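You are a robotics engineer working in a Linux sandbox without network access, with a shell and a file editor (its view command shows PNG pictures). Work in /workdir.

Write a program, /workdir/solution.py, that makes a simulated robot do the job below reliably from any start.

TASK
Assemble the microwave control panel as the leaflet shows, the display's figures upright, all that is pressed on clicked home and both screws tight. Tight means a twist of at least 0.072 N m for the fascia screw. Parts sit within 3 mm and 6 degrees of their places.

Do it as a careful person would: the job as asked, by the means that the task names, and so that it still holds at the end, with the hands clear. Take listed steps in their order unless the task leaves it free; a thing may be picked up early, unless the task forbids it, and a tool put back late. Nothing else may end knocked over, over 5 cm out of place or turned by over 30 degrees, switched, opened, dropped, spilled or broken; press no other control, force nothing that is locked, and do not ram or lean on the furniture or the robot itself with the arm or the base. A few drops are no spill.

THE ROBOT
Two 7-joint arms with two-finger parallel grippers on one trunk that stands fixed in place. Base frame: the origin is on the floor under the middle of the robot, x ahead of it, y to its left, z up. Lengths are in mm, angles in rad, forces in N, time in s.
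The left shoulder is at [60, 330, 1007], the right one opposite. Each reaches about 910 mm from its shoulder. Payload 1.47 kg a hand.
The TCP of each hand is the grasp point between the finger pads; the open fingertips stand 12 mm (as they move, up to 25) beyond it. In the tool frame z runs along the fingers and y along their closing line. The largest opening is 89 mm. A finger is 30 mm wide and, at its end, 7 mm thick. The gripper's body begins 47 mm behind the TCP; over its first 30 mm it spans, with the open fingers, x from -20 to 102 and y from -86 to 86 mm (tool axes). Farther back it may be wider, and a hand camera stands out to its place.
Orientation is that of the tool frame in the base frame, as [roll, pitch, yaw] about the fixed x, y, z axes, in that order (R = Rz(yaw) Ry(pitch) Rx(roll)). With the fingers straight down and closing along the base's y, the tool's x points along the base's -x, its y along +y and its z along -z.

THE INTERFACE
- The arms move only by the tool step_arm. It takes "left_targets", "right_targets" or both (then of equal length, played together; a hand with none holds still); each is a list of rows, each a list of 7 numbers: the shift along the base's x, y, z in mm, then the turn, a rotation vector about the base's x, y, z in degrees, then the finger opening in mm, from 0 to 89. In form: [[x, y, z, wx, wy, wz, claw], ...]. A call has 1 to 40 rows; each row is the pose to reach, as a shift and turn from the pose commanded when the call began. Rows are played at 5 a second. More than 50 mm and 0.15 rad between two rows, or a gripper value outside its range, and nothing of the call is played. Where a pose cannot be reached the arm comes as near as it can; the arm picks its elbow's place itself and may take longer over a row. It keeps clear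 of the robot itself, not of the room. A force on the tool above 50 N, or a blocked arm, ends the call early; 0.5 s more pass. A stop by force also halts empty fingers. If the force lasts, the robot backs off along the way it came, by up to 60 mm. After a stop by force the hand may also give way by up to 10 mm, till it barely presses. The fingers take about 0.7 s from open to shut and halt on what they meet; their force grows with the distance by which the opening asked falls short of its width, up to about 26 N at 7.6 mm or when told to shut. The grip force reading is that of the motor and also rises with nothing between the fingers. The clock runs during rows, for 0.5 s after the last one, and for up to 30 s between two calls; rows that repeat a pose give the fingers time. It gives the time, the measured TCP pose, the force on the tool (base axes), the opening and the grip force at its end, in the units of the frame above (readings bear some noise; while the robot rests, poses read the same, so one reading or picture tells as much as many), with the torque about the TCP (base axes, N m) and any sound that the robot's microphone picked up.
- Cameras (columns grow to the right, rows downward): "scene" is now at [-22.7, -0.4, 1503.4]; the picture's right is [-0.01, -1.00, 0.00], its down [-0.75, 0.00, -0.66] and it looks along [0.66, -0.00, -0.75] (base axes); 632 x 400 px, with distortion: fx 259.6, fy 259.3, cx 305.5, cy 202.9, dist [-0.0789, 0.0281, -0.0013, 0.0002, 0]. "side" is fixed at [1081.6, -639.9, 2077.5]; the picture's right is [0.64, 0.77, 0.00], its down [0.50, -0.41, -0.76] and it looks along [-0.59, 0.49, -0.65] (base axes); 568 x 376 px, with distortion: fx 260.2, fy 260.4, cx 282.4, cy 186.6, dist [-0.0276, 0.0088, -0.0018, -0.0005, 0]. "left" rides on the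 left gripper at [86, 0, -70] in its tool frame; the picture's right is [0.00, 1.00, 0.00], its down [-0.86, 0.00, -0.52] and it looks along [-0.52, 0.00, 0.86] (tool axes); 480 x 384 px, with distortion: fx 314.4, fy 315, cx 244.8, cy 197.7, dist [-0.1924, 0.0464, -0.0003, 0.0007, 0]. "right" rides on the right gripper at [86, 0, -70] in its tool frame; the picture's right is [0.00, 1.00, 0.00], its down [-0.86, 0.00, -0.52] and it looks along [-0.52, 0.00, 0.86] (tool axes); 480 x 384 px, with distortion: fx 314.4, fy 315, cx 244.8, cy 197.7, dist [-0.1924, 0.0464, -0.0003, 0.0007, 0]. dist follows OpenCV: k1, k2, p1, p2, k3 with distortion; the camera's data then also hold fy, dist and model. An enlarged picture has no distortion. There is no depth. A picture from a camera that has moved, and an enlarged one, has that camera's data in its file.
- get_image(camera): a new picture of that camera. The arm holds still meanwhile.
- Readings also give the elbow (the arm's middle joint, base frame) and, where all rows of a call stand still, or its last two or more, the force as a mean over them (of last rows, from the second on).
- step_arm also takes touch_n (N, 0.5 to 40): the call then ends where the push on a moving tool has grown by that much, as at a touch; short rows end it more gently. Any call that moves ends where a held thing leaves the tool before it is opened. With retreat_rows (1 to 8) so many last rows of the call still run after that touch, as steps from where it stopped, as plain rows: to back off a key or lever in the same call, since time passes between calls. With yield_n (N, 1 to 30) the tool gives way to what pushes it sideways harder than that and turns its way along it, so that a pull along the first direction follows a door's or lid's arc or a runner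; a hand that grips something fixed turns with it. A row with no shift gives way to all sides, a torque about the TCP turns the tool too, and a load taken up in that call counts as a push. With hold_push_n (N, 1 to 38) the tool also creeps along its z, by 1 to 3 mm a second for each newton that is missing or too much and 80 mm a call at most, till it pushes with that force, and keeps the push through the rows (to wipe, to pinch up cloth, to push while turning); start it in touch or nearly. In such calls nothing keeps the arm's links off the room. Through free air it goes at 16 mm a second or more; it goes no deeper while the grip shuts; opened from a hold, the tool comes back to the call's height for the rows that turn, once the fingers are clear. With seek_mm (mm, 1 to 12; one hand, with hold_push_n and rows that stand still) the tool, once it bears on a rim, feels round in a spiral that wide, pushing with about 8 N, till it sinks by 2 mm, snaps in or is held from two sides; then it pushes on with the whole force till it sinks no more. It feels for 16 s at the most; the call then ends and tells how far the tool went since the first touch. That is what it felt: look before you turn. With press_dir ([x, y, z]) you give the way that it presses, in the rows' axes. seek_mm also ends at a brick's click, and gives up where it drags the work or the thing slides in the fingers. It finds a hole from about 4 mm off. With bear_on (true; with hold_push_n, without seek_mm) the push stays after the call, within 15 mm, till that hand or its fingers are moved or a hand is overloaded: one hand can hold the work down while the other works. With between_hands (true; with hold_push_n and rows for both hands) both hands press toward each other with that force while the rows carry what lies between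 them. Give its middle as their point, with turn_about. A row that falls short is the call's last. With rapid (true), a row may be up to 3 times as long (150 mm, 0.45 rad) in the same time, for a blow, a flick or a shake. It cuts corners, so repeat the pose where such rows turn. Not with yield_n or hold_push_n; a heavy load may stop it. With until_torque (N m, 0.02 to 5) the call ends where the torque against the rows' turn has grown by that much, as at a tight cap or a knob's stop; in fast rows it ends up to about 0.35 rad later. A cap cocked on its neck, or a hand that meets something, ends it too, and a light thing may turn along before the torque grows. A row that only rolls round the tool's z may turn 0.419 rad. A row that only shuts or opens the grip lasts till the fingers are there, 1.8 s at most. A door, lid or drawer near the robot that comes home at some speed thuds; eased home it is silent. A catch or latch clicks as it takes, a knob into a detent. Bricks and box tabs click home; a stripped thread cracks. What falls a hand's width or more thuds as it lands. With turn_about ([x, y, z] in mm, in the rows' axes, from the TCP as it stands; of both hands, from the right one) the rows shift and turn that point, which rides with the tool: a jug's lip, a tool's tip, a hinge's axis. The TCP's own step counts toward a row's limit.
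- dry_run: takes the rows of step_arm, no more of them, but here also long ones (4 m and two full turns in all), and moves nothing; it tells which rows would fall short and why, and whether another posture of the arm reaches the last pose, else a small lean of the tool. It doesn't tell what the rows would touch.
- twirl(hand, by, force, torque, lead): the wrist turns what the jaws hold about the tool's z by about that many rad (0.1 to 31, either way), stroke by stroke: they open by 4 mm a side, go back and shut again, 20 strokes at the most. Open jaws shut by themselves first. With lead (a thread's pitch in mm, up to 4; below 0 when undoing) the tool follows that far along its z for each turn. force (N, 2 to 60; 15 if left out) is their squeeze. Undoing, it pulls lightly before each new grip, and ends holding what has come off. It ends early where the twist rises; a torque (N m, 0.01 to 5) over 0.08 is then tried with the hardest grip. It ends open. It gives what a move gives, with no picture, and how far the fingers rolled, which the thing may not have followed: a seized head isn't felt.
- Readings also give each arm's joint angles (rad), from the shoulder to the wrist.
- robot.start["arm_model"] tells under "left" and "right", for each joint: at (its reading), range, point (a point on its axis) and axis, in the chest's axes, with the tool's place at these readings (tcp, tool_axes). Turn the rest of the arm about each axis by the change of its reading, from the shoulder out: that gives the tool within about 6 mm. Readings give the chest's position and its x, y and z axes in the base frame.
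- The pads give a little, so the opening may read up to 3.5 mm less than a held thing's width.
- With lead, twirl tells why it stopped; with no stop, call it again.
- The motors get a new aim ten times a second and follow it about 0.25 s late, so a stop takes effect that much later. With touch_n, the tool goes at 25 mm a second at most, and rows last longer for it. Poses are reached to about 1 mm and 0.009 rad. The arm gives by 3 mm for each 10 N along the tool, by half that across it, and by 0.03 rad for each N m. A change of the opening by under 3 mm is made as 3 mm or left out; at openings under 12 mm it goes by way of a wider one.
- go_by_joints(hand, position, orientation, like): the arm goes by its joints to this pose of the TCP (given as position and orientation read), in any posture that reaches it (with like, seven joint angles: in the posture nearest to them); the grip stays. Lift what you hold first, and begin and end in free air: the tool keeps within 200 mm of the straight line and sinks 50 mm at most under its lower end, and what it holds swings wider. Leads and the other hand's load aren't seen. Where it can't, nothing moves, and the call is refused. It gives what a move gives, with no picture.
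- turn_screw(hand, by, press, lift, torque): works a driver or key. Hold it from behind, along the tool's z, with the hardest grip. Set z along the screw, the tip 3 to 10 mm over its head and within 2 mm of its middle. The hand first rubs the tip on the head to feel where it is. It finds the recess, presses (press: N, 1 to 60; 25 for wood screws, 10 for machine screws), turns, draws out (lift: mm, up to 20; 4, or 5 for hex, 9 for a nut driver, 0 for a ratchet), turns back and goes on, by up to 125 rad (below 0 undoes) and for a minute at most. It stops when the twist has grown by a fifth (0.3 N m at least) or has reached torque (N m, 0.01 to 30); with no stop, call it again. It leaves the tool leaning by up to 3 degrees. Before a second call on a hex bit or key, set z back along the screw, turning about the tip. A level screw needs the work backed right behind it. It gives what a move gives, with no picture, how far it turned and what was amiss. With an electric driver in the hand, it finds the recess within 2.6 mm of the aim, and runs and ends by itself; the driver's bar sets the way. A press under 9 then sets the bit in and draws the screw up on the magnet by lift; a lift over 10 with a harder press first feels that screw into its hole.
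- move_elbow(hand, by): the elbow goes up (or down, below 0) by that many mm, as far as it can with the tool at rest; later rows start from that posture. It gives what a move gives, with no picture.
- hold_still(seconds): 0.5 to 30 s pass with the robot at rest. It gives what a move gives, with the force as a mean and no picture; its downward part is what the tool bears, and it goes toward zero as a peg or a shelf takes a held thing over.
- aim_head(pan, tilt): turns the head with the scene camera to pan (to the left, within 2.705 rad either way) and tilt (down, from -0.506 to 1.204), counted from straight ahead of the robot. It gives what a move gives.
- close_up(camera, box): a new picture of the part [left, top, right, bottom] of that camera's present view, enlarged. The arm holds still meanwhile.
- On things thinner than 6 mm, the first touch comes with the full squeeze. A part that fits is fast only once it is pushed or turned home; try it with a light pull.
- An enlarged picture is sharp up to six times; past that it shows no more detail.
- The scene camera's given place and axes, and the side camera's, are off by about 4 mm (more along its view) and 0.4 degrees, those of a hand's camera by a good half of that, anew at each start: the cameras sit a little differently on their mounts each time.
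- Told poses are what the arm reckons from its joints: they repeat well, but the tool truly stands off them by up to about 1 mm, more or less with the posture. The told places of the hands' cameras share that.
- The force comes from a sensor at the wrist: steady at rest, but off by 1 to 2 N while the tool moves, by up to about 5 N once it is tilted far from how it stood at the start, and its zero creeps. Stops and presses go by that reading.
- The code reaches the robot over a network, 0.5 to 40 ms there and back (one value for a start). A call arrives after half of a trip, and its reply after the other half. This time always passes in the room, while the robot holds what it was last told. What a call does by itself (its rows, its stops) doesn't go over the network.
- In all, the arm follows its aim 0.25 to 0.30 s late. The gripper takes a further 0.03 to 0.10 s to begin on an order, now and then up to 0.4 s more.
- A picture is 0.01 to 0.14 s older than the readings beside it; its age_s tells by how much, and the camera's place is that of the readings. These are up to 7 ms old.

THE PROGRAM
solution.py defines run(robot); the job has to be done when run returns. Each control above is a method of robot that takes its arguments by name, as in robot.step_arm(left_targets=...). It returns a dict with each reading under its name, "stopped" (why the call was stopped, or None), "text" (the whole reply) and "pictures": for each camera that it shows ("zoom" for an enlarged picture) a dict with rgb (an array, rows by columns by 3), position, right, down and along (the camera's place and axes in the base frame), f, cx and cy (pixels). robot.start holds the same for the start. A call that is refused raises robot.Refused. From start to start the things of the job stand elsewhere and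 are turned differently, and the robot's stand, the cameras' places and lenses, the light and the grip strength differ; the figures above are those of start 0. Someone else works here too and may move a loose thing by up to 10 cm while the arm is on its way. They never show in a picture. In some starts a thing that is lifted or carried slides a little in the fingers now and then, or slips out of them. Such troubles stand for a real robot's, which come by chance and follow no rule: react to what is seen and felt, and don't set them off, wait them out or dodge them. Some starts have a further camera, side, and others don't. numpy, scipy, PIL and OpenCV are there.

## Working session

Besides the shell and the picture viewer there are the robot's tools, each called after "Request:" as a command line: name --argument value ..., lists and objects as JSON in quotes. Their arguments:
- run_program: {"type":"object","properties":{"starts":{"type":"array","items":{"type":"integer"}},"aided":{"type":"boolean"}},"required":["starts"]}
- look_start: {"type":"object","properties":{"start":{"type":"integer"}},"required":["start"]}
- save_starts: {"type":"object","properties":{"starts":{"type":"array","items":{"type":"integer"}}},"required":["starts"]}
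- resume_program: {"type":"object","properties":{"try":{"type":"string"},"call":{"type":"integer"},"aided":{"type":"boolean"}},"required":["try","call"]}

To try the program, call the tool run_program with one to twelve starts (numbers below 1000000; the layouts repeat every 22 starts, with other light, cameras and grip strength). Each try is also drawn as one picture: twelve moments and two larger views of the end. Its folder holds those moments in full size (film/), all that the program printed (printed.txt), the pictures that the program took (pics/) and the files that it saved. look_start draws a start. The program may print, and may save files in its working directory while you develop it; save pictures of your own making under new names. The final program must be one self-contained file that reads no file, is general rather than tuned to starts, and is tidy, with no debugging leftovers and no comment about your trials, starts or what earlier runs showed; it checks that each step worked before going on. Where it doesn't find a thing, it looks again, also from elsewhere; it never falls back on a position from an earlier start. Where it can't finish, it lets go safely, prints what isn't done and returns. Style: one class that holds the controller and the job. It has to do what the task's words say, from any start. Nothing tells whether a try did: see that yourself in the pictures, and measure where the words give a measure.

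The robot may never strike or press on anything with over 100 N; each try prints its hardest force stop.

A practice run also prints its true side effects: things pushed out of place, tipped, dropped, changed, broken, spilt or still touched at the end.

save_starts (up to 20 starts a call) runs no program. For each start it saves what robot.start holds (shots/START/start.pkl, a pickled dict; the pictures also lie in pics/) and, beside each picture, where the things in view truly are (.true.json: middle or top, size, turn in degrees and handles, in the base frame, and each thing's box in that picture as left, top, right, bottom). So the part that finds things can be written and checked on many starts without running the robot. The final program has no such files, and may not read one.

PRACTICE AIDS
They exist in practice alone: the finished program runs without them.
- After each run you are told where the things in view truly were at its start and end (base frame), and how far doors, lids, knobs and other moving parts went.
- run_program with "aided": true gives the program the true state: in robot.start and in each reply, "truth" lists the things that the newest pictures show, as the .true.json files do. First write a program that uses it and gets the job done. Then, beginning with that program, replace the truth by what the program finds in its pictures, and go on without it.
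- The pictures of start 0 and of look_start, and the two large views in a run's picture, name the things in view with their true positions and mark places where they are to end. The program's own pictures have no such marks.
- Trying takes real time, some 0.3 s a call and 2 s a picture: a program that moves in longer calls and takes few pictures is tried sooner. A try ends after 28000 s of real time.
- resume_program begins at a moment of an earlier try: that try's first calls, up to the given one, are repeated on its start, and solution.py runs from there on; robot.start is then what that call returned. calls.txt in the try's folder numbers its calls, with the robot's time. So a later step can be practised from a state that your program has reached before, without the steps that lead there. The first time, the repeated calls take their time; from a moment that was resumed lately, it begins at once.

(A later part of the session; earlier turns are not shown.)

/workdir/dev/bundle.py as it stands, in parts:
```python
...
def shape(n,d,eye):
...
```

```bash
cd /workdir; sed -n 850,1250p src/main.py
```

```text
        elif self.play({hand: self.way(self.aim[hand], above, 10) + self.way(above, goal, 5)}, touch_n=4):
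            raise RuntimeError(f"the fingers met something over the {part.name}")
        if abs(self.grip(hand, 0) - plan.span) > 2.5:
            self.grip(hand, plan.span + 10)
            raise RuntimeError(f"the fingers did not get the {part.name}")
        part.in_hand, part.span = inv(self.pose(hand)) @ part.pose, plan.span
        part.in_hand[1, 3] = inv(plan.grip)[1, 3]
        self.held[hand] = part
        self.measure_held(hand, carried=False)
        self.rise(hand, 45)

    def measure_held(self, hand, carried):
        """Measures how the part sits in the fingers: shutting shifts it along their pads, and while
        it is carried it may slide down."""
        part = self.held[hand]
        _, _, size, _, _, height = part.shape[0]
        view = self.look(hand, carry(self.pose(hand) @ part.in_hand, (0, 0, height / 2)), 14 + 0.8 * size)
        view.blockers.pop()
        pads = inv(part.in_hand) @ shift(z=18)
        pivot = shift(*pads[:3, 3]) @ spin(z=np.degrees(np.arctan2(-pads[0, 1], pads[1, 1])))
        slack = (0.4, 0.3, 3, 0.3, 2, 0.5) if carried else (2, 0.3, 0.5, 0.3, 2, 0.5)
        guesses = [view.tool @ part.in_hand @ shift(z=-slide) for slide in range(0, 9 if carried else 1, 2)]
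        pose, quality = best(self.fit(part.shape, guess, [view], slack, pivot=pivot) for guess in guesses)
        if quality < 0.3:
            raise RuntimeError(f"the {part.name} does not sit right in the fingers")
        part.in_hand = inv(view.tool) @ pose

    def release(self, hand):
        self.grip(hand, self.held.pop(hand).span + 6)
        self.rise(hand, 36)

    def lower(self, hand, goal, start=14):
        """Lets the hand down onto the goal till it bears, which it must not do above the start height."""
        over, near = shift(z=self.aim[hand][2, 3] - goal[2, 3]) @ goal, shift(z=start) @ goal
        if self.play({hand: self.way(self.aim[hand], over, 10) + self.way(over, near, 5)}, touch_n=4):
            raise RuntimeError(f"the {hand} hand met something on its way down")
        self.glide(hand, shift(z=-5) @ goal, 1.5, touch_n=3)

    def set_down(self, hand, place):
        goal = place @ inv(self.held[hand].in_hand)
        self.travel(hand, goal)
        self.glide(hand, shift(z=45) @ goal, 15)
        self.lower(hand, goal)
        self.release(hand)

    @staticmethod
    def free_place(part, y):
        """A pose on the near side of the table with room around it."""
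        cost = norm((MAP - (540, y)) * (3, 0.5), axis=2) - 10 * np.minimum(part.room, 32 + min(30, part.shape[0][2]))
        return shift(*MAP[np.unravel_index(cost.argmin(), cost.shape)], TABLE) @ spin(z=-90)

    def tip(self, part):
        """Takes a fallen part from above and sets it down with the hand leaning far over, onto its next side."""
        half_span, _, half_height = self.halves(part, lie_of(part.pose))
        foot, ways = self.middle(part, part.pose) @ shift(z=-half_height), []

        def leaning(tilt):
            tip = shift(0, 4, 2 + 13 * np.sin(np.radians(tilt))) @ spin(x=tilt)
            return tip @ FINGERS_DOWN @ shift(z=-self.fingertips(2 * half_span))

        for hand, turn, tilt in product(SIDE, EITHER_WAY, (0, 8, 16)):
            tool = foot @ turn @ leaning(tilt)
            if self.reachable(hand, tool):
                ways.append((5 * tilt + abs(self.twist(hand, tool)), hand, inv(part.pose) @ tool))
        if not ways:
            raise RuntimeError(f"no hand reaches the fallen {part.name}")
        _, hand, grip = min(ways, key=lambda way: way[0])
        self.pick(part, SimpleNamespace(hand=hand, grip=grip, span=2 * half_span, turn=UPRIGHT))
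        self.set_down(hand, self.free_place(part, 150 * SIDE[hand]) @ leaning(70) @ part.in_hand)

    def retrieve(self, screw, hand):
        """Takes a lying screw by its head with the hand nearly level, which needs it at the table's near edge and
        pointing away. If it is not, lays it there, turned as far toward that as the wrist allows."""
        span, place = 2 * screw.shape[0][2], self.free_place(screw, 150 * SIDE[hand])
        fingers, ways = FINGERS_DOWN @ shift(z=-self.fingertips(span)), []
        level = shift(0, 11, 10.8) @ fingers

        def askew(pose):
            return abs(SIDE[hand] * self.twist(hand, pose @ level) - 32)

        if (abs(screw.pose - place @ FALLEN_SCREW)[:2, 3] < (25, 120)).all() and askew(screw.pose) < 22:
            return self.pick(screw, SimpleNamespace(hand=hand, grip=level, span=span, turn=UPRIGHT))
        goals = [place @ spin(z=yaw) @ FALLEN_SCREW for yaw in range(0, 360, 15)]
        leans = ((0, 0), (10, 0), (-10, 0), (0, 10), (0, -10))
        for helper, lean, turn, offset in product(SIDE, leans, EITHER_WAY, (0, -8, 8)):
            grip = inv(FALLEN_SCREW) @ shift(y=offset) @ spin(*lean) @ turn @ fingers
            if self.reachable(helper, screw.pose @ grip):
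                cost = abs(offset) / 8 + 5 * norm(lean) + self.crowding(screw, screw.pose @ grip, span)
                ways += [(cost + askew(goal), helper, grip, goal)
                         for goal in goals if self.reachable(helper, goal @ grip)]
        if not ways:
            raise RuntimeError("no hand reaches the fallen screw")
        _, helper, grip, goal = min(ways, key=lambda way: way[0])
        self.pick(screw, SimpleNamespace(hand=helper, grip=grip, span=span, turn=UPRIGHT))
        self.set_down(helper, goal)

    def fetch(self, name, seat):
        """Picks a part up so that it can be fitted, after standing it up or bringing it nearer if need be."""
        for _ in range(6):
            part = self.find_screw() if name == "screw" else self.find(new_part(name))
            if lie_of(part.pose) is ON_RIM:
                self.retrieve(part, "left" if seat[0] < 0 else "right")
            elif lie_of(part.pose) is not UPRIGHT:
                self.tip(part)
            elif plan := self.plan(part, self.panel.pose @ shift(*seat)):
                self.pick(part, plan)
            elif not part.stands and (plan := self.plan(part, self.free_place(part, 0))):
                self.pick(part, plan)
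                self.set_down(plan.hand, self.free_place(part, 0))
            else:
                break
            if self.held:
                return
        raise RuntimeError(f"no hand can bring the {name} to its seat")

    def sight(self, hand, hover, *spots):
        """Measures the panel around some spots on it, on the way to a pose in the panel's frame."""
        self.panel.pose = self.locate(hand, self.panel.shape, self.panel.pose, self.panel.pose @ hover, spots, 50)

    def confirm(self, hand, seat):
        """Makes sure that the panel has not been moved since it was measured."""
        view = self.look(hand, carry(self.panel.pose, seat), 100)
        if self.fit(self.panel.shape, self.panel.pose, [view], NUDGE)[1] < 0.25:
            raise RuntimeError("the panel is no longer under the hand")

    # Handling the fascia between both hands

    def approach_end(self, hand, fascia):
        """Measures an end of the fascia and of its seat, and brings the shut hand down beside the former."""
        side, seat = SIDE[hand], shift(*FASCIA_SEAT)
        for roll, lean in sorted(product(range(8, 47, 2), (20, 28, 36)), key=lambda pair: pair[0] + 2 * pair[1]):
            grip = (shift(-179 * side, 0, 13) @ spin(x=roll) @ spin(y=-lean * side) @ FINGERS_DOWN
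                    @ shift(0, -7 * side, -self.fingertips(0)))
            if all(self.stretch(hand, shift(z=height) @ pose @ grip) < REACH - 12
                   for pose in (fascia.pose, self.panel.pose @ seat) for height in (0, 65)):
                break
        else:
            raise RuntimeError("the fascia is out of reach")
        spot = (-140 * side, 0, 25)
        self.grip(hand, 0)
        self.sight(hand, shift(z=55) @ seat @ grip, spot)
        rest = self.locate(hand, fascia.shape, fascia.pose, shift(z=50) @ fascia.pose @ grip, [spot], 50)
        if self.glide(hand, rest @ grip, 5, touch_n=4):
            raise RuntimeError("a hand met something beside the fascia")
        return SimpleNamespace(grip=grip, spot=spot, rest=rest, seat=self.panel.pose @ seat, free=self.force(hand))

    def haul(self, ends, place, height, step=15):
        """Moves the fascia to a height over its "rest" or its "seat", each hand by its own reckoning."""
        spans = {hand: (self.aim[hand] @ inv(end.grip), shift(z=height) @ getattr(end, place))
                 for hand, end in ends.items()}
        count = max(len(self.way(*span, step)) for span in spans.values())
        if self.play({hand: [pose @ ends[hand].grip for pose in self.way(*span, step, count)]
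                      for hand, span in spans.items()}):
            raise RuntimeError("the hands stopped with the fascia")

    def squeeze(self, ends):
        """The force with which the hands press on the fascia's ends."""
        return np.mean([-SIDE[hand] * (self.force(hand) - end.free) @ (self.aim[hand] @ inv(end.grip))[:3, 0]
                        for hand, end in ends.items()])

    def close_in(self, ends, distance):
        paths = {}
        for hand, end in ends.items():
            grip = shift(distance * SIDE[hand]) @ end.grip
            paths[hand], end.grip = self.way(self.aim[hand], self.aim[hand] @ inv(end.grip) @ grip, 50, 3), grip
        self.play(paths)

    def sink(self, ends, place, start):
        """Lets the fascia down from a height till it bears. Returns the height of its higher end."""
        self.haul(ends, place, start, 6)
        free, level = sum(self.force(hand)[2] for hand in ends), {hand: self.pose(hand)[2, 3] for hand in ends}
        for height in range(start - 4, -10, -4):
            self.haul(ends, place, height)
            if sum(self.force(hand)[2] for hand in ends) - free > 10:
                break
        return start + max(self.pose(hand)[2, 3] - level[hand] for hand in ends)

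    def align_fascia(self, ends, fascia):
        """Measures both ends of the carried fascia, and of the housing under them."""
        for hand, end in ends.items():
            pose = self.aim[hand] @ inv(end.grip)
            view = self.look(hand, carry(pose, end.spot), 62)
            pose, quality = self.match(fascia.shape, pose, [view], 6, 1, (3, 3, 0.4, 0.5, 0.2, 0.5))
            if quality < 0.4:
                raise RuntimeError("the fascia does not sit right between the hands")
            end.grip = inv(pose) @ self.aim[hand]
            view.blockers.append((fascia.shape, pose))
            under = end.seat @ inv(shift(*FASCIA_SEAT))
            under, quality = self.match(self.panel.shape, under, [view], 4, 0, (2, 2, 0, 0, 0, 0.1))
            if quality < 0.25:
                raise RuntimeError("the housing is not where it was seen")
            end.seat = under @ shift(*FASCIA_SEAT)

    # The steps

    def add(self, name, seat):
        self.filled.add(seat)
        self.panel.shape = self.panel.shape + placed(KINDS[name]["shape"], *seat)
        if name in ("board", "fascia"):
            self.panel.colours += KINDS[name]["colours"]

    def remove(self, name, seat):
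        """Notes that the part that was added last has fallen off again."""
        self.filled.remove(seat)
        self.panel.shape = self.panel.shape[:-len(KINDS[name]["shape"])]
        self.fallen.add(name)

    def survey(self):
        self.find(self.panel)
        for hand in ("right", "left"):
            self.calibrate(hand)

    def insert(self, seat):
        """Sets a part into its seat or onto its peg, feeling for it if it does not go in at once."""
        name = self.names[seat]
        if not self.held:
            self.fetch(name, seat)
        (hand, part), = self.held.items()
        if name == "board":
            hover = shift(z=125) @ inv(part.in_hand)
            more_upright = np.r_[0, 0, 0, 30 * np.cross(hover[:3, 2], DOWN)]
            self.sight(hand, moved(hover, more_upright), *SCREW_SEATS.values())
        else:
            self.sight(hand, shift(*seat[:2], max(64, seat[2] + 25)) @ inv(part.in_hand), seat)
        self.measure_held(hand, carried=True)
        goal, self.clicked = self.panel.pose @ shift(*seat) @ inv(part.in_hand), False
        self.lower(hand, goal)
        if name != "board":
            self.confirm(hand, seat)
        stuck = False
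        for _ in range(4):
            if stuck:
                self.play({hand: [self.aim[hand]] * 2}, hold_push_n=5, seek_mm=3, press_dir=DOWN)
            before = self.pose(hand)[2, 3]
            self.push(hand, part.push)
            after, aside = self.pose(hand)[2, 3], norm(change(goal, self.pose(hand))[:2])
            if self.clicked or aside < 8 and -6 < after - goal[2, 3] < part.within:
                break
            stuck = before - after < 2
        else:
            raise RuntimeError(f"the {name} does not go into its seat")
        self.release(hand)
        self.add(name, seat)

    def click_on(self, seat):
        """Sets a part on and, unless it clicks at once, presses it home with shut fingers."""
        if seat not in self.filled:
            self.insert(seat)
        if self.clicked:
            return
        name = self.names[seat]
        hand, pose = self.plan_press(KINDS[name]["shape"], seat)
        self.park(OTHER[hand])
        self.grip(hand, 0)
        self.sight(hand, shift(z=35) @ pose, seat)
        self.lower(hand, self.panel.pose @ pose, 7)
        if change(self.panel.pose @ pose, self.pose(hand))[2] < -3.7:
            self.confirm(hand, seat)
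            self.remove(name, seat)
            raise RuntimeError(f"the {name} is not on its seat")
        self.press(hand)
        self.rise(hand, 20)
        if not self.clicked:
            raise RuntimeError(f"the {name} did not click")

    def fit_fascia(self):
        """Takes the fascia by its ends between both shut hands and lowers it over the housing."""
        fascia = self.find(new_part("fascia"))
        self.park("right")
        ends = {hand: self.approach_end(hand, fascia) for hand in SIDE}
        closed = 0
        while self.squeeze(ends) < 14 and closed < 36:
            self.close_in(ends, 3)
            closed += 3
        for hand, end in ends.items():
            end.grip = inv(end.rest) @ self.aim[hand]
        try:
            if self.squeeze(ends) < 14:
                raise RuntimeError("the hands did not get the fascia")
            self.haul(ends, "rest", 68)
            for _ in range(TRIES):
                self.haul(ends, "seat", 54)
                self.align_fascia(ends, fascia)
                if abs(self.sink(ends, "seat", 32)) < 3:
                    return self.add("fascia", FASCIA_SEAT)
            raise RuntimeError("the fascia does not go over the housing")
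        except RuntimeError:
            self.haul(ends, "seat", 56)
            self.haul(ends, "rest", 68)
            self.sink(ends, "rest", 8)
            raise
        finally:
            self.close_in(ends, -closed)
            for hand in ends:
                self.rise(hand, 50)

    def tighten(self, hand):
        """Runs a screw down between the fingers, then turns it tight under the pressed fingertips."""
        spot = (SCREW_SEATS[hand][0], 0, FASCIA_TOP)
        face = shift(*spot) @ FINGERS_DOWN @ shift(z=-self.fingertips(16))
        self.park(OTHER[hand])
        self.grip(hand, 16)
        self.sight(hand, shift(z=40) @ face, spot)
        self.lower(hand, self.panel.pose @ face, 6)
        centre = self.aim[hand] @ spin(z=self.twist(hand, self.aim[hand]))
        for _ in range(2 * SCREW_TURNS):
            self.roll(hand, centre, -90)
            got = abs(self.grip(hand, 0) - 2 * SHAPES["screw"][0][2]) < 2.5
            self.roll(hand, centre, 90)
            self.grip(hand, 16)
            if not got:
                raise RuntimeError("the fingers did not get the screw's head")
        self.roll(hand, centre, -60)
        self.rise(hand, 12)
        self.grip(hand, 0)
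        self.glide(hand, shift(z=-14) @ self.aim[hand], 1.5, touch_n=3)
        resisted = []
        for torque in (TIGHT, TIGHT) + (1.5 * TIGHT,) * 3:
            path = [self.aim[hand] @ spin(z=max(0, angle)) for angle in range(-7, 31)]
            resisted.append(self.play({hand: path}, hold_push_n=37, press_dir=self.downward(hand), until_torque=torque))
        self.rise(hand, 30)
        if not any(resisted):
            raise RuntimeError("the screw does not get tight")

    def read_legend(self):
        """Learns which button belongs where from the coloured bars on the fascia."""
        spot = (STEMS[2], 11.1, FASCIA_TOP)
        self.park("left")
        self.grip("right", 89)
        focus = carry(self.panel.pose, spot)
        self.swing("right", self.facing("right", focus, 260, LOOKING_DOWN))
        view = self.look("right", focus, 62)
        pose, quality = self.match(self.panel.shape, self.panel.pose, [view])
        if quality < 0.4:
            raise RuntimeError("the panel is not where it was seen")
        bars = carry(pose, [[(u + along, *spot[1:]) for along in range(-5, 6)] for u in STEMS])
        tones = np.log(self.sample(view.image, self.project(view, view.camera, bars)).mean(1) + 4) @ TONE
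        hues = np.array([next(entry[2:] for entry in PALETTE if entry[0] == colour) for colour in BUTTONS])
        for seat, index in zip(BUTTON_SEATS, linear_sum_assignment(tones[:, 1:] @ hues.T, maximize=True)[1]):
            self.names[seat] = BUTTONS[index] + " button"

    def steps(self):
        """The leaflet's steps in their order, as (what, action, its arguments)."""
        yield "find the housing", self.survey
        yield "lay the board in", self.insert, BOARD_SEAT
        for seat, name in BOARD_PARTS.items():
            yield f"click a {name} on", self.click_on, seat
        yield "fit the fascia", self.fit_fascia
        for side, seat in SCREW_SEATS.items():
            yield f"set the {side} screw in", self.insert, seat
        for side in SCREW_SEATS:
            yield f"tighten the {side} screw", self.tighten, side
        yield "read the buttons' colours", self.read_legend
        for number, seat in enumerate(BUTTON_SEATS, 1):
            yield f"click button {number} on", self.click_on, seat
        for number, seat in enumerate(KNOB_SEATS, 1):
            yield f"click knob {number} on", self.click_on, seat

    def lift_hands(self):
        """Takes the hands up, and notes whether a part has slipped out of them."""
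        for hand in SIDE:
            self.glide(hand, self.overhead(hand, self.aim[hand]), 15)
            if hand in self.held and self.state[hand + "_opening"] < 2:
                self.fallen.add(self.held.pop(hand).name)

    def put_back(self):
        for hand, part in list(self.held.items()):
            self.set_down(hand, part.pose)

    def attempt(self, what, action, *arguments):
        """Tries a step several times, with the panel found anew. Returns whether it worked."""
        self.failures = 0
        while self.failures < TRIES:
            try:
                if self.failures:
                    self.lift_hands()
                    if self.failures % 2 == 0:
                        self.put_back()
                    self.find(self.panel)
                action(*arguments)
                return True
            except self.troubles as error:
                self.failures += 1
                print(f"Try {self.failures} to {what} failed: {error}.")
        return False

    def run(self):
        steps = list(self.steps())
        while steps and self.attempt(*steps[0]):
            steps.pop(0)
        for action in (self.lift_hands, self.put_back, lambda: self.park("left"), lambda: self.park("right")):
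            try:
                action()
            except self.troubles as error:
                print(f"While leaving: {error}.")
        print("Not done: " + ", ".join(step[0] for step in steps) + "." if steps else "The panel is assembled.")


def run(robot):
    PanelAssembler(robot).run()
```

```bash
cd /workdir; cat dev/debug.py; cat dev/b.sh; cat dev/build.sh; cat dev/pc.py; ls runs | tail -30
```

```text
import pickle, traceback, time as _time
np.set_printoptions(precision=2, suppress=True, linewidth=200)
def _f(v): return '[' + ' '.join(f'{x:.1f}' for x in np.ravel(v)) + ']'
def _p(T): return f'{_f(T[:3, 3])}@{np.degrees(np.arctan2(T[1, 0], T[0, 0])):.1f}'
class Dev(PanelAssembler):
    def __init__(s, robot):
        s.file = open('log.txt', 'w'); s.n = 0; s.calls = CALLS0; s.depth = 0; s.truth = []; s.t0 = _time.time()
        super().__init__(robot)
    def log(s, *a): print(f"{s.calls:4d} {s.state['t']:6.1f}", *a, file=s.file, flush=True)
    def call(s, control, **k):
        r = super().call(control, **k)
        s.calls += 1
        if r.get('truth'): s.truth = r['truth']
        if k.get('hold_push_n', 0) > 5: s.log('      hold', k['hold_push_n'], _f(s.force('left' if 'left_targets' in k else 'right')))
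        if k.get('until_torque'):
            h = 'left' if 'left_targets' in k else 'right'
            if 'hold_push_n' in k or r.get('stopped'): s.look(h, carry(s.pose(h), (0, 0, 25)), 14)
            s.log('      turn', k['until_torque'], bool(r.get('stopped')), _f(s.force(h)), _near(s, 'screw', s.pose(h))[18:], r.get('stopped'))
        if r.get('heard'): s.log('      HEARD', r['heard'])
        if r.get('stopped') and 'changed by as much' not in r['stopped'] and not k.get('until_torque'): s.log('      STOP', control, r['stopped'][:200])
        if control == 'twirl': h = k['hand']; s.look(h, carry(s.pose(h), (0, 0, 25)), 14); s.log('      twirl', round(k['by'], 1), k.get('lead'), r.get('fingers rolled'), r.get('strokes'), bool(r.get('stopped')), _f(s.force(h)), _near(s, 'screw', s.pose(h))[18:])
        return r
    def overlay(s, view, shape, pose):
        cam, P, N, g, c = s.edges(view, shape, pose, 0.7); im = np.clip(view.image[:, :, ::-1] * 1.3, 0, 255).astype(np.uint8).copy()
        for q, gi, ci in zip(s.project(view, cam, P), g, c): cv2.circle(im, tuple((q * 16).astype(int)), 16, (0, 255, 0) if abs(gi) < .35 and ci > .5 else (0, 0, 255) if ci > .5 else (255, 128, 0), -1, cv2.LINE_AA, 4)
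        return im
    def fit(s, shape, pose, views, *a, **k):
        if traceback.extract_stack()[-2].name == 'match': return super().fit(shape, pose, views, *a, **k)
        if 'pivot' in k and len(views) == 1 and a and a[0][3]:
            r = super().fit(shape, pose, views, *a, **k); s.fits = getattr(s, 'fits', []) + [(r[1], len(getattr(s, 'fits', [])), r[0], shape, pose, views)]; return r
        return s.match(shape, pose, views, *a, fn=PanelAssembler.fit, **k)
    def match(s, shape, pose, views, *a, fn=PanelAssembler.match, **k):
        p, q = fn(s, shape, pose, views, *a, **k); s.n += 1
        who = [f.name for f in traceback.extract_stack() if f.name[0] != '<' and f.name not in ('fit', 'match', 'best')][-1]
        s.log(f'    m{s.n:03d} {who} q={q:.2f}', _p(p), 'd', _f(change(pose, p)))
        cv2.imwrite(f'm{s.n:03d}.jpg', np.hstack([s.overlay(v, shape, p) for v in views[:3]]))
        if KEEP: pickle.dump((shape, pose, [SimpleNamespace(**{**vars(v), 'image': v.image.astype(np.float16)}) for v in views], a, k, s.truth), open(f'm{s.n:03d}.pkl', 'wb'))
        return p, q
    def checkpoint(s, tag):
        pickle.dump({k: v for k, v in vars(s).items() if k not in ('robot', 'file', 'state') and not callable(v)} | {'model': s.robot.start['arm_model']}, open(f'cp{s.calls}.pkl', 'wb')); s.log('CHECKPOINT', tag)
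def _wrap(name, show):
    def f(s, *a, **k):
        try: r = getattr(PanelAssembler, name)(s, *a, **k)
        except Exception as e:
            if name == 'measure_held': _fits(s)
            s.log('  FAIL', name, repr(e)[:200]); raise
        t = show(s, r, *a)
        if t is not None: s.log(' ', name, t)
        return r
    if hasattr(PanelAssembler, name): setattr(Dev, name, f)
def _tilt(T): return np.degrees(np.arccos(np.clip(-T[2, 2], -1, 1)))
def _truth(s, name):
    key = {'board': 'circuit board', 'block': 'block'}.get(name, name.split()[-1])
    return [t for t in s.truth if key in t['name']]
def _near(s, name, T):
    ts = _truth(s, name)
    if not ts: return ''
    t = min(ts, key=lambda t: norm(np.array(t['centre'][:2]) - T[:2, 3]))
    return f"TRUE {t['name']} {_f(t['centre'])}@{t['yaw']} tilt {t.get('tilt')} z {t.get('foot_top_z')}"
def _fits(s):
    fits, s.fits = s.fits, []; q, i, p, shape, _, views = max(fits, key=lambda f: (f[0], -f[1])); s.n += 1
    s.log(f'    m{s.n:03d} measure_held q={q:.2f}', _p(p), 'd', _f(change(fits[0][4], p)), [round(f[0], 2) for f in fits])
    cv2.imwrite(f'm{s.n:03d}.jpg', s.overlay(views[0], shape, p))
def _held(s, r, h, *a):
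    _fits(s)
    p = s.held[h]; T = s.pose(h) @ p.in_hand
    return f'{_p(T)} tilt {np.degrees(np.arccos(min(1, T[2, 2]))):.1f} {_near(s, p.name, T)}'
_wrap('calibrate', lambda s, r, h: f'{h} {s.lens[h] * [1, 1, 1, 1, 1, 1, 100]} {_p(s.panel.pose)}')
_wrap('find', lambda s, r, *a: f'{r.name} {_p(r.pose)} {_near(s, r.name, r.pose)}')
_wrap('retrieve', lambda s, r, *a: 'done')
_wrap('inspect_screw', lambda s, r, h, p, g: f'q {r[1]:.2f} {_p(r[0] @ shift(z=8.4))} {_near(s, p.name, r[0])}')
_wrap('tip', lambda s, r, p: 'done')
_wrap('inspect_small', lambda s, r, h, p, g: f'{p.name} lie {[i for i, l in enumerate(LIES) if l is lie_of(r[0])][0]} q {r[1]:.2f} {_f(s.middle(p, r[0])[:3, 3])} {_near(s, p.name, r[0])}' if s.may_have_fallen(p.name) else None)
_wrap('legibility', lambda s, r, *a: f'{r:.2f}')
_wrap('read_legend', lambda s, r, *a: [s.names[x].split()[0] for x in BUTTON_SEATS])
_wrap('press', lambda s, r, h: f'0 err {_f(change(s.goal, s.pose(h)))}')
_wrap('measure_held', _held)
_wrap('plan', lambda s, r, part, goal, *a: f'{r.hand} tilt {_tilt(r.grip):.0f} grip {_p(r.grip)} twist {s.twist(r.hand, part.pose @ r.turn @ r.grip):.0f}/{s.twist(r.hand, goal @ r.grip):.0f}' if r else 'NONE')
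def _lower(s, r, h, goal, *a):
    s.goal = goal; return f'err {_f(change(goal, s.pose(h)))} F {_f(s.force(h))}'
_wrap('lower', _lower)
_wrap('plan_press', lambda s, r, *a: f'{r[0]} tilt {_tilt(r[1]):.0f} {_p(r[1])}')
_wrap('push', lambda s, r, h, f, *a: f'{f} err {_f(change(s.goal, s.pose(h)))} F {_f(s.force(h))}')
_wrap('grip', lambda s, r, h, o: f"{r} {s.state[h + '_grip_force']}" if o == 0 else None)
_wrap('close_in', lambda s, r, e, d: f'{d:.1f} -> {s.squeeze(e):.1f}')
_wrap('haul', lambda s, r, e, p, h, *a: f"{p} {h} sq {s.squeeze(e):.1f} L {_f(s.force('left'))} R {_f(s.force('right'))}")
_wrap('sink', lambda s, r, *a: r)
_wrap('approach_end', lambda s, r, h, f: f'{h} tilt {_tilt(r.grip):.0f} rest {_p(r.rest)} seat {_p(r.seat)}')
def _attempt(s, what, action, *a):
    s.step += 1
    if s.step <= s.skip: return True
    if s.step > STOP: raise SystemExit
    s.log('STEP', s.step, what); r = PanelAssembler.attempt(s, what, action, *a); s.checkpoint(f'real {_time.time() - s.t0:.0f}'); return r
Dev.attempt = _attempt; Dev.step = 0; Dev.skip = 0
def restore(robot, path):
    c = pickle.load(open('/workdir/runs/' + path + '.pkl', 'rb')); robot.start['pictures'] = c['optics']; robot.start.setdefault('arm_model', c.get('model'))
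    d = Dev(robot); vars(d).update(c); d.clicked = not c['loose'] if 'loose' in c else c['clicked']; d.t0 = _time.time(); d.skip = d.step; d.step = 0; return d
KEEP = False; CALLS0 = 0; STOP = 99; RESUME = None
def run(robot):
    try: (restore(robot, RESUME) if RESUME else Dev(robot)).run()
    except SystemExit: pass
    except RuntimeError as e: print('GAVE UP', e)
#!/bin/bash
# usage: dev/b.sh "python statements"
echo -e "$1" > /tmp/x.py; /workdir/dev/build.sh /tmp/x.py
#!/bin/bash
cd /workdir; cat src/main.py dev/debug.py "$@" > solution.py; python3 -c "import ast;ast.parse(open('solution.py').read())"
import glob,cv2,numpy as np,sys
def pics(run,lo,hi):
    calls=[int(l.split()[0]) for l in open(f'runs/{run}/calls.txt') if 'close_up' in l]
    fs=sorted(glob.glob(f'runs/{run}/pics/*_zoom.png'),key=lambda f:int(f.split('/')[-1].split('_')[0])); ims=[]
    for c,f in zip(calls,fs):
        if lo<=c<=hi:
            im=cv2.resize(cv2.imread(f),(300,240)); cv2.putText(im,f'{run[-2:]}:{c}',(5,20),0,0.6,(0,255,255),2); ims.append(im)
    return ims
if __name__=='__main__':
    ims=[]
    for a in sys.argv[1:]:
        r,lo,hi=a.split(':'); ims+=pics(r,int(lo),int(hi))
        while len(ims)%6: ims.append(0*ims[0])
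    cv2.imwrite('/tmp/m.png',np.vstack([np.hstack(ims[i:i+6]) for i in range(0,len(ims),6)]))
080_start42
080_start43
081_start37
082_start37
083_start37
084_start37
085_start37
086_start34
087_start37
088_start0
088_start1
088_start11
088_start12
088_start13
088_start2
088_start3
088_start4
089_start14
089_start15
089_start16
089_start4
090_start14
090_start17
090_start18
090_start19
090_start20
090_start4
091_start1
091_start12
091_start21
```

```bash
cd /workdir; head -40 runs/091_start21/log.txt; ls runs/091_start21 | head -30; ls runs/091_start21/pics | head -20; grep -l "inspect_long" runs/*/log.txt | wc -l
```

```text
   0    0.0 STEP 1 find the housing
   8   10.2     m001 inspect_long q=0.59 [613.7 21.5 740.7]@-83.8 d [-2.3 1.5 0.7 0.0 0.0 -0.9]
   8   10.2     m002 inspect_long q=0.60 [613.9 21.8 740.0]@96.3 d [-2.1 1.8 -0.0 0.0 0.0 -0.9]
   8   10.2     m003 inspect_long q=0.60 [614.1 21.8 740.3]@96.4 d [0.2 -0.0 0.4 0.0 0.0 0.1]
   8   10.2     m004 inspect_long q=0.57 [614.0 21.4 741.1]@-83.6 d [0.1 -0.4 1.2 0.0 0.0 0.1]
   8   10.2   find housing [614.1 21.8 740.0]@96.4 TRUE panel housing [612.0 23.0 759.0]@-83.0 tilt 0 z [740.0, 779.0]
  27   36.0     m005 calibrate q=0.84 [612.4 23.4 739.3]@96.7 d [0.5 -0.1 -0.7 0.0 0.0 0.3]
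  27   36.0   calibrate right [ 0.68 -0.33  1.94 -0.1  -0.   -0.08  0.04] [612.4 23.4 739.3]@96.7
  46   60.6     m006 calibrate q=0.89 [614.3 21.7 738.8]@96.6 d [-3.0 -0.2 -0.5 0.0 0.0 0.5]
  46   60.6   calibrate left [-0.34  0.77  3.98  0.07 -0.04 -0.22  0.85] [614.3 21.7 738.8]@96.6
  46   60.6 CHECKPOINT real 50
  46   60.6 STEP 2 lay the board in
  52   64.6     m007 inspect_long q=0.85 [729.9 51.4 747.0]@-95.6 d [-4.1 -0.6 -3.0 0.0 0.0 1.2]
  52   64.6     m008 inspect_long q=0.26 [727.4 45.8 750.0]@84.8 d [-6.6 -6.2 -0.0 0.0 0.0 1.6]
  52   64.6     m009 inspect_long q=0.85 [729.9 51.4 746.9]@-95.6 d [0.0 0.0 -0.0 0.0 0.0 0.0]
  52   64.6     m010 inspect_long q=0.38 [729.9 51.4 746.9]@84.4 d [0.0 -0.0 -0.1 0.0 0.0 0.0]
  52   64.6   find board [729.9 51.4 750.0]@-95.6 TRUE panel circuit board [728.0 54.0 768.0]@-96.0 tilt 0 z [750.0, 785.0]
  52   64.6   plan left tilt 24 grip [-9.0 -20.6 39.9]@120.0 twist 47/-115
  59   80.5     m011 locate q=0.74 [729.8 53.5 749.8]@-95.7 d [-0.1 2.0 -0.2 0.0 0.0 -0.0]
  59   80.5     m012 locate q=0.74 [729.8 53.5 749.7]@-95.7 d [-0.1 2.0 2.2 0.0 0.0 -0.0]
  59   80.5     m013 locate q=0.75 [729.8 53.5 749.8]@-95.7 d [-0.1 2.0 -2.7 0.0 0.0 -0.0]
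  59   80.5     m014 locate q=0.72 [730.0 54.0 750.1]@-95.6 d [0.2 0.5 0.3 0.0 0.0 0.0]
  69   91.7     m015 inspect_long q=0.85 [614.4 20.6 736.3]@-83.4 d [0.4 0.6 -3.7 0.0 0.0 -0.6]
  69   91.7     m016 inspect_long q=0.79 [614.4 20.6 736.4]@96.6 d [0.4 0.6 -3.6 0.0 0.0 -0.6]
  69   91.7     m017 inspect_long q=0.79 [614.4 20.6 736.3]@96.6 d [0.0 0.0 -0.0 0.0 0.0 -0.0]
  69   91.7   find housing [614.4 20.6 740.0]@96.6 TRUE panel housing [612.0 23.0 759.0]@-83.0 tilt 0 z [740.0, 779.0]
  73   91.7     m018 inspect_long q=0.85 [726.8 49.0 746.8]@-96.3 d [-3.2 -1.0 -3.2 0.0 0.0 0.5]
  73   91.7     m019 inspect_long q=0.32 [721.8 44.0 752.9]@84.6 d [-8.2 -6.0 2.9 0.0 0.0 1.4]
  73   91.7     m020 inspect_long q=0.84 [726.8 49.0 746.8]@-96.3 d [0.0 0.0 -0.0 0.0 0.0 0.0]
  73   91.7     m021 inspect_long q=0.41 [726.9 49.0 746.4]@83.7 d [0.2 -0.0 -0.5 0.0 0.0 0.0]
  73   91.7   find board [726.8 49.0 750.0]@-96.3 TRUE panel circuit board [725.0 52.0 768.0]@-96.0 tilt 0 z [750.0, 785.0]
  73   91.7   plan left tilt 24 grip [-9.0 -20.6 39.9]@120.0 twist 46/-115
  80  108.0     m022 locate q=0.72 [727.0 51.5 749.8]@-96.3 d [0.2 2.5 -0.2 0.0 0.0 0.0]
  80  108.0     m023 locate q=0.72 [727.0 51.5 749.8]@-96.3 d [0.2 2.5 2.3 0.0 0.0 0.0]
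  80  108.0     m024 locate q=0.72 [727.0 51.5 749.8]@-96.3 d [0.2 2.5 -2.7 0.0 0.0 0.0]
  80  108.0     m025 locate q=0.73 [727.2 52.3 750.2]@-96.2 d [0.1 0.8 0.3 0.0 0.0 0.1]
  90  118.7     m026 inspect_long q=0.56 [614.2 19.8 740.5]@-83.2 d [0.2 -2.2 0.5 0.0 0.0 -0.3]
  90  118.7     m027 inspect_long q=0.80 [614.3 21.1 736.4]@96.6 d [0.3 -0.9 -3.6 0.0 0.0 -0.6]
  90  118.7     m028 inspect_long q=0.80 [614.3 21.1 736.3]@96.6 d [0.0 0.0 -0.0 0.0 0.0 0.0]
  90  118.7   find housing [614.3 21.1 740.0]@96.6 TRUE panel housing [612.0 23.0 759.0]@-83.0 tilt 0 z [740.0, 779.0]
calls.txt
cp165.pkl
cp46.pkl
film
film.png
log.txt
m001.jpg
m002.jpg
m003.jpg
m004.jpg
m005.jpg
m006.jpg
m007.jpg
m008.jpg
m009.jpg
m010.jpg
m011.jpg
m012.jpg
m013.jpg
m014.jpg
m015.jpg
m016.jpg
m017.jpg
m018.jpg
m019.jpg
m020.jpg
m021.jpg
m022.jpg
m023.jpg
m024.jpg
000_left.json
000_left.png
000_right.json
000_right.png
000_scene.json
000_scene.png
000_side.json
000_side.png
006_zoom.json
006_zoom.png
007_zoom.json
007_zoom.png
008_zoom.json
008_zoom.png
009_zoom.json
009_zoom.png
014_zoom.json
014_zoom.png
018_zoom.json
018_zoom.png
84
```

```bash
cd /workdir; for f in runs/07[0-9]_*/log.txt runs/08[89]_*/log.txt runs/09*/log.txt; do echo -n "$f: "; grep -m4 "inspect_long" $f | awk '{printf "%s %s | ", $5, $8}'; grep -m2 "calibrate q" $f | awk '{printf "%s ", $5}'; echo; done 2>/dev/null | head -80
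```

```text
runs/074_start21/log.txt: q=0.67 743.7]@-83.5 | q=0.66 743.7]@96.5 | q=0.84 743.6]@-83.6 | q=0.78 743.6]@96.4 | q=0.93 q=0.96 
runs/075_start21/log.txt: 
runs/076_start68/log.txt: 
runs/077_start67/log.txt: 
runs/078_start11/log.txt: q=0.73 738.6]@-93.6 | q=0.67 738.6]@86.4 | q=0.73 738.6]@-93.6 | q=0.66 738.6]@86.4 | q=0.90 q=0.91 
runs/078_start12/log.txt: q=0.55 738.2]@-93.2 | q=0.48 738.5]@87.2 | q=0.55 736.2]@-93.2 | q=0.51 736.7]@86.8 | q=0.88 q=0.92 
runs/078_start13/log.txt: q=0.79 736.8]@-96.3 | q=0.72 736.8]@83.7 | q=0.79 736.8]@-96.3 | q=0.73 736.8]@83.7 | q=0.93 q=0.92 
runs/078_start14/log.txt: q=0.85 742.1]@-100.8 | q=0.77 742.1]@79.2 | q=0.85 742.1]@-100.8 | q=0.77 742.1]@79.2 | q=0.94 q=0.92 
runs/078_start15/log.txt: q=0.92 736.5]@-103.6 | q=0.86 736.5]@76.4 | q=0.92 736.5]@-103.6 | q=0.86 736.5]@76.4 | q=0.92 q=0.89 
runs/078_start16/log.txt: q=0.91 742.3]@-97.6 | q=0.84 742.3]@82.4 | q=0.92 742.4]@-97.6 | q=0.84 742.4]@82.4 | q=0.93 q=0.94 
runs/078_start17/log.txt: q=0.85 740.4]@-79.1 | q=0.80 740.4]@100.9 | q=0.85 740.4]@-79.1 | q=0.80 740.4]@100.9 | q=0.96 q=0.96 
runs/078_start18/log.txt: q=0.52 740.1]@-87.8 | q=0.50 740.0]@92.2 | q=0.53 740.5]@-87.6 | q=0.51 740.4]@92.4 | q=0.88 q=0.89 
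runs/078_start19/log.txt: q=0.56 738.0]@-83.1 | q=0.86 737.9]@96.6 | q=0.86 737.9]@96.6 | q=0.93 737.8]@-83.4 | q=0.89 q=0.90 
runs/078_start20/log.txt: q=0.92 740.4]@-78.7 | q=0.87 740.4]@101.3 | q=0.92 740.4]@-78.7 | q=0.87 740.4]@101.3 | q=0.94 q=0.95 
runs/078_start21/log.txt: q=0.62 740.5]@-83.9 | q=0.59 740.3]@96.1 | q=0.55 742.4]@-83.7 | q=0.52 742.3]@96.3 | q=0.94 q=0.94 
runs/079_start17/log.txt: 
runs/088_start0/log.txt: q=0.93 739.7]@-71.4 | q=0.89 739.7]@108.6 | q=0.93 739.7]@-71.4 | q=0.89 739.7]@108.6 | q=0.94 q=0.93 
runs/088_start1/log.txt: q=0.60 740.1]@-84.4 | q=0.56 740.0]@95.6 | q=0.73 738.4]@-84.6 | q=0.68 738.4]@95.4 | q=0.92 q=0.92 
runs/088_start11/log.txt: q=0.73 738.4]@-93.6 | q=0.67 738.4]@86.4 | q=0.73 738.4]@-93.6 | q=0.67 738.4]@86.4 | q=0.91 q=0.91 
runs/088_start12/log.txt: q=0.58 738.1]@-93.1 | q=0.55 737.9]@86.8 | q=0.57 736.7]@-93.2 | q=0.53 736.7]@86.8 | q=0.88 q=0.91 
runs/088_start13/log.txt: q=0.79 736.9]@-96.3 | q=0.57 737.1]@83.8 | q=0.79 736.9]@-96.3 | q=0.73 736.9]@83.7 | q=0.93 q=0.91 
runs/088_start2/log.txt: q=0.81 738.7]@-97.0 | q=0.75 738.8]@83.0 | q=0.81 738.7]@-97.0 | q=0.76 738.7]@83.0 | q=0.89 q=0.90 
runs/088_start3/log.txt: q=0.80 737.5]@-90.0 | q=0.74 737.6]@90.0 | q=0.81 737.5]@-90.0 | q=0.74 737.6]@90.0 | q=0.92 q=0.93 
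runs/088_start4/log.txt: q=0.85 739.5]@-85.4 | q=0.79 739.5]@94.6 | q=0.85 739.5]@-85.4 | q=0.79 739.5]@94.6 | q=0.93 q=0.95 
runs/089_start14/log.txt: q=0.84 741.9]@-100.8 | q=0.76 741.9]@79.2 | q=0.84 741.9]@-100.8 | q=0.77 741.9]@79.2 | q=0.94 q=0.93 
runs/089_start15/log.txt: q=0.92 736.5]@-103.6 | q=0.86 736.5]@76.4 | q=0.92 736.5]@-103.6 | q=0.86 736.5]@76.4 | q=0.90 q=0.91 
runs/089_start16/log.txt: q=0.91 742.4]@-97.6 | q=0.82 742.3]@82.4 | q=0.91 742.4]@-97.6 | q=0.83 742.4]@82.4 | q=0.93 q=0.94 
runs/089_start4/log.txt: q=0.85 739.5]@-85.4 | q=0.80 739.5]@94.6 | q=0.85 739.5]@-85.4 | q=0.80 739.5]@94.6 | q=0.93 q=0.96 
runs/090_start14/log.txt: q=0.84 741.9]@-100.8 | q=0.77 741.9]@79.2 | q=0.84 742.0]@-100.8 | q=0.77 742.0]@79.2 | q=0.94 q=0.93 
runs/090_start17/log.txt: q=0.85 740.3]@-79.0 | q=0.80 740.3]@101.0 | q=0.85 740.3]@-79.0 | q=0.80 740.3]@101.0 | q=0.96 q=0.95 
runs/090_start18/log.txt: q=0.53 740.4]@-87.7 | q=0.51 740.3]@92.3 | q=0.52 740.7]@-87.6 | q=0.50 740.6]@92.4 | q=0.88 q=0.88 
runs/090_start19/log.txt: q=0.53 737.8]@-83.2 | q=0.58 737.9]@96.7 | q=0.85 737.6]@96.5 | q=0.93 737.7]@-83.5 | q=0.89 q=0.90 
runs/090_start20/log.txt: q=0.93 740.3]@-78.6 | q=0.87 740.3]@101.4 | q=0.93 740.3]@-78.6 | q=0.87 740.3]@101.4 | q=0.94 q=0.95 
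runs/090_start4/log.txt: q=0.85 739.5]@-85.4 | q=0.80 739.5]@94.6 | q=0.85 739.5]@-85.4 | q=0.80 739.5]@94.6 | q=0.93 q=0.95 
runs/091_start1/log.txt: q=0.58 740.2]@-84.3 | q=0.55 740.0]@95.6 | q=0.74 738.4]@-84.5 | q=0.68 738.4]@95.5 | q=0.93 q=0.92 
runs/091_start12/log.txt: q=0.53 738.3]@-93.0 | q=0.53 738.2]@86.8 | q=0.57 736.6]@-93.2 | q=0.54 736.6]@86.8 | q=0.88 q=0.90 
runs/091_start21/log.txt: q=0.59 740.7]@-83.8 | q=0.60 740.0]@96.3 | q=0.60 740.3]@96.4 | q=0.57 741.1]@-83.6 | q=0.84 q=0.89 
```

```bash
cd /workdir; python3 - <<'E'
import cv2,numpy as np
ims=[cv2.imread(f'runs/091_start21/m{n:03d}.jpg') for n in (1,3,15,16)]
ims=[cv2.resize(i,(1440,int(i.shape[0]*1440/i.shape[1]))) for i in ims]
cv2.imwrite('/tmp/m.png',np.vstack(ims))
E
```

```text
(no output)
```

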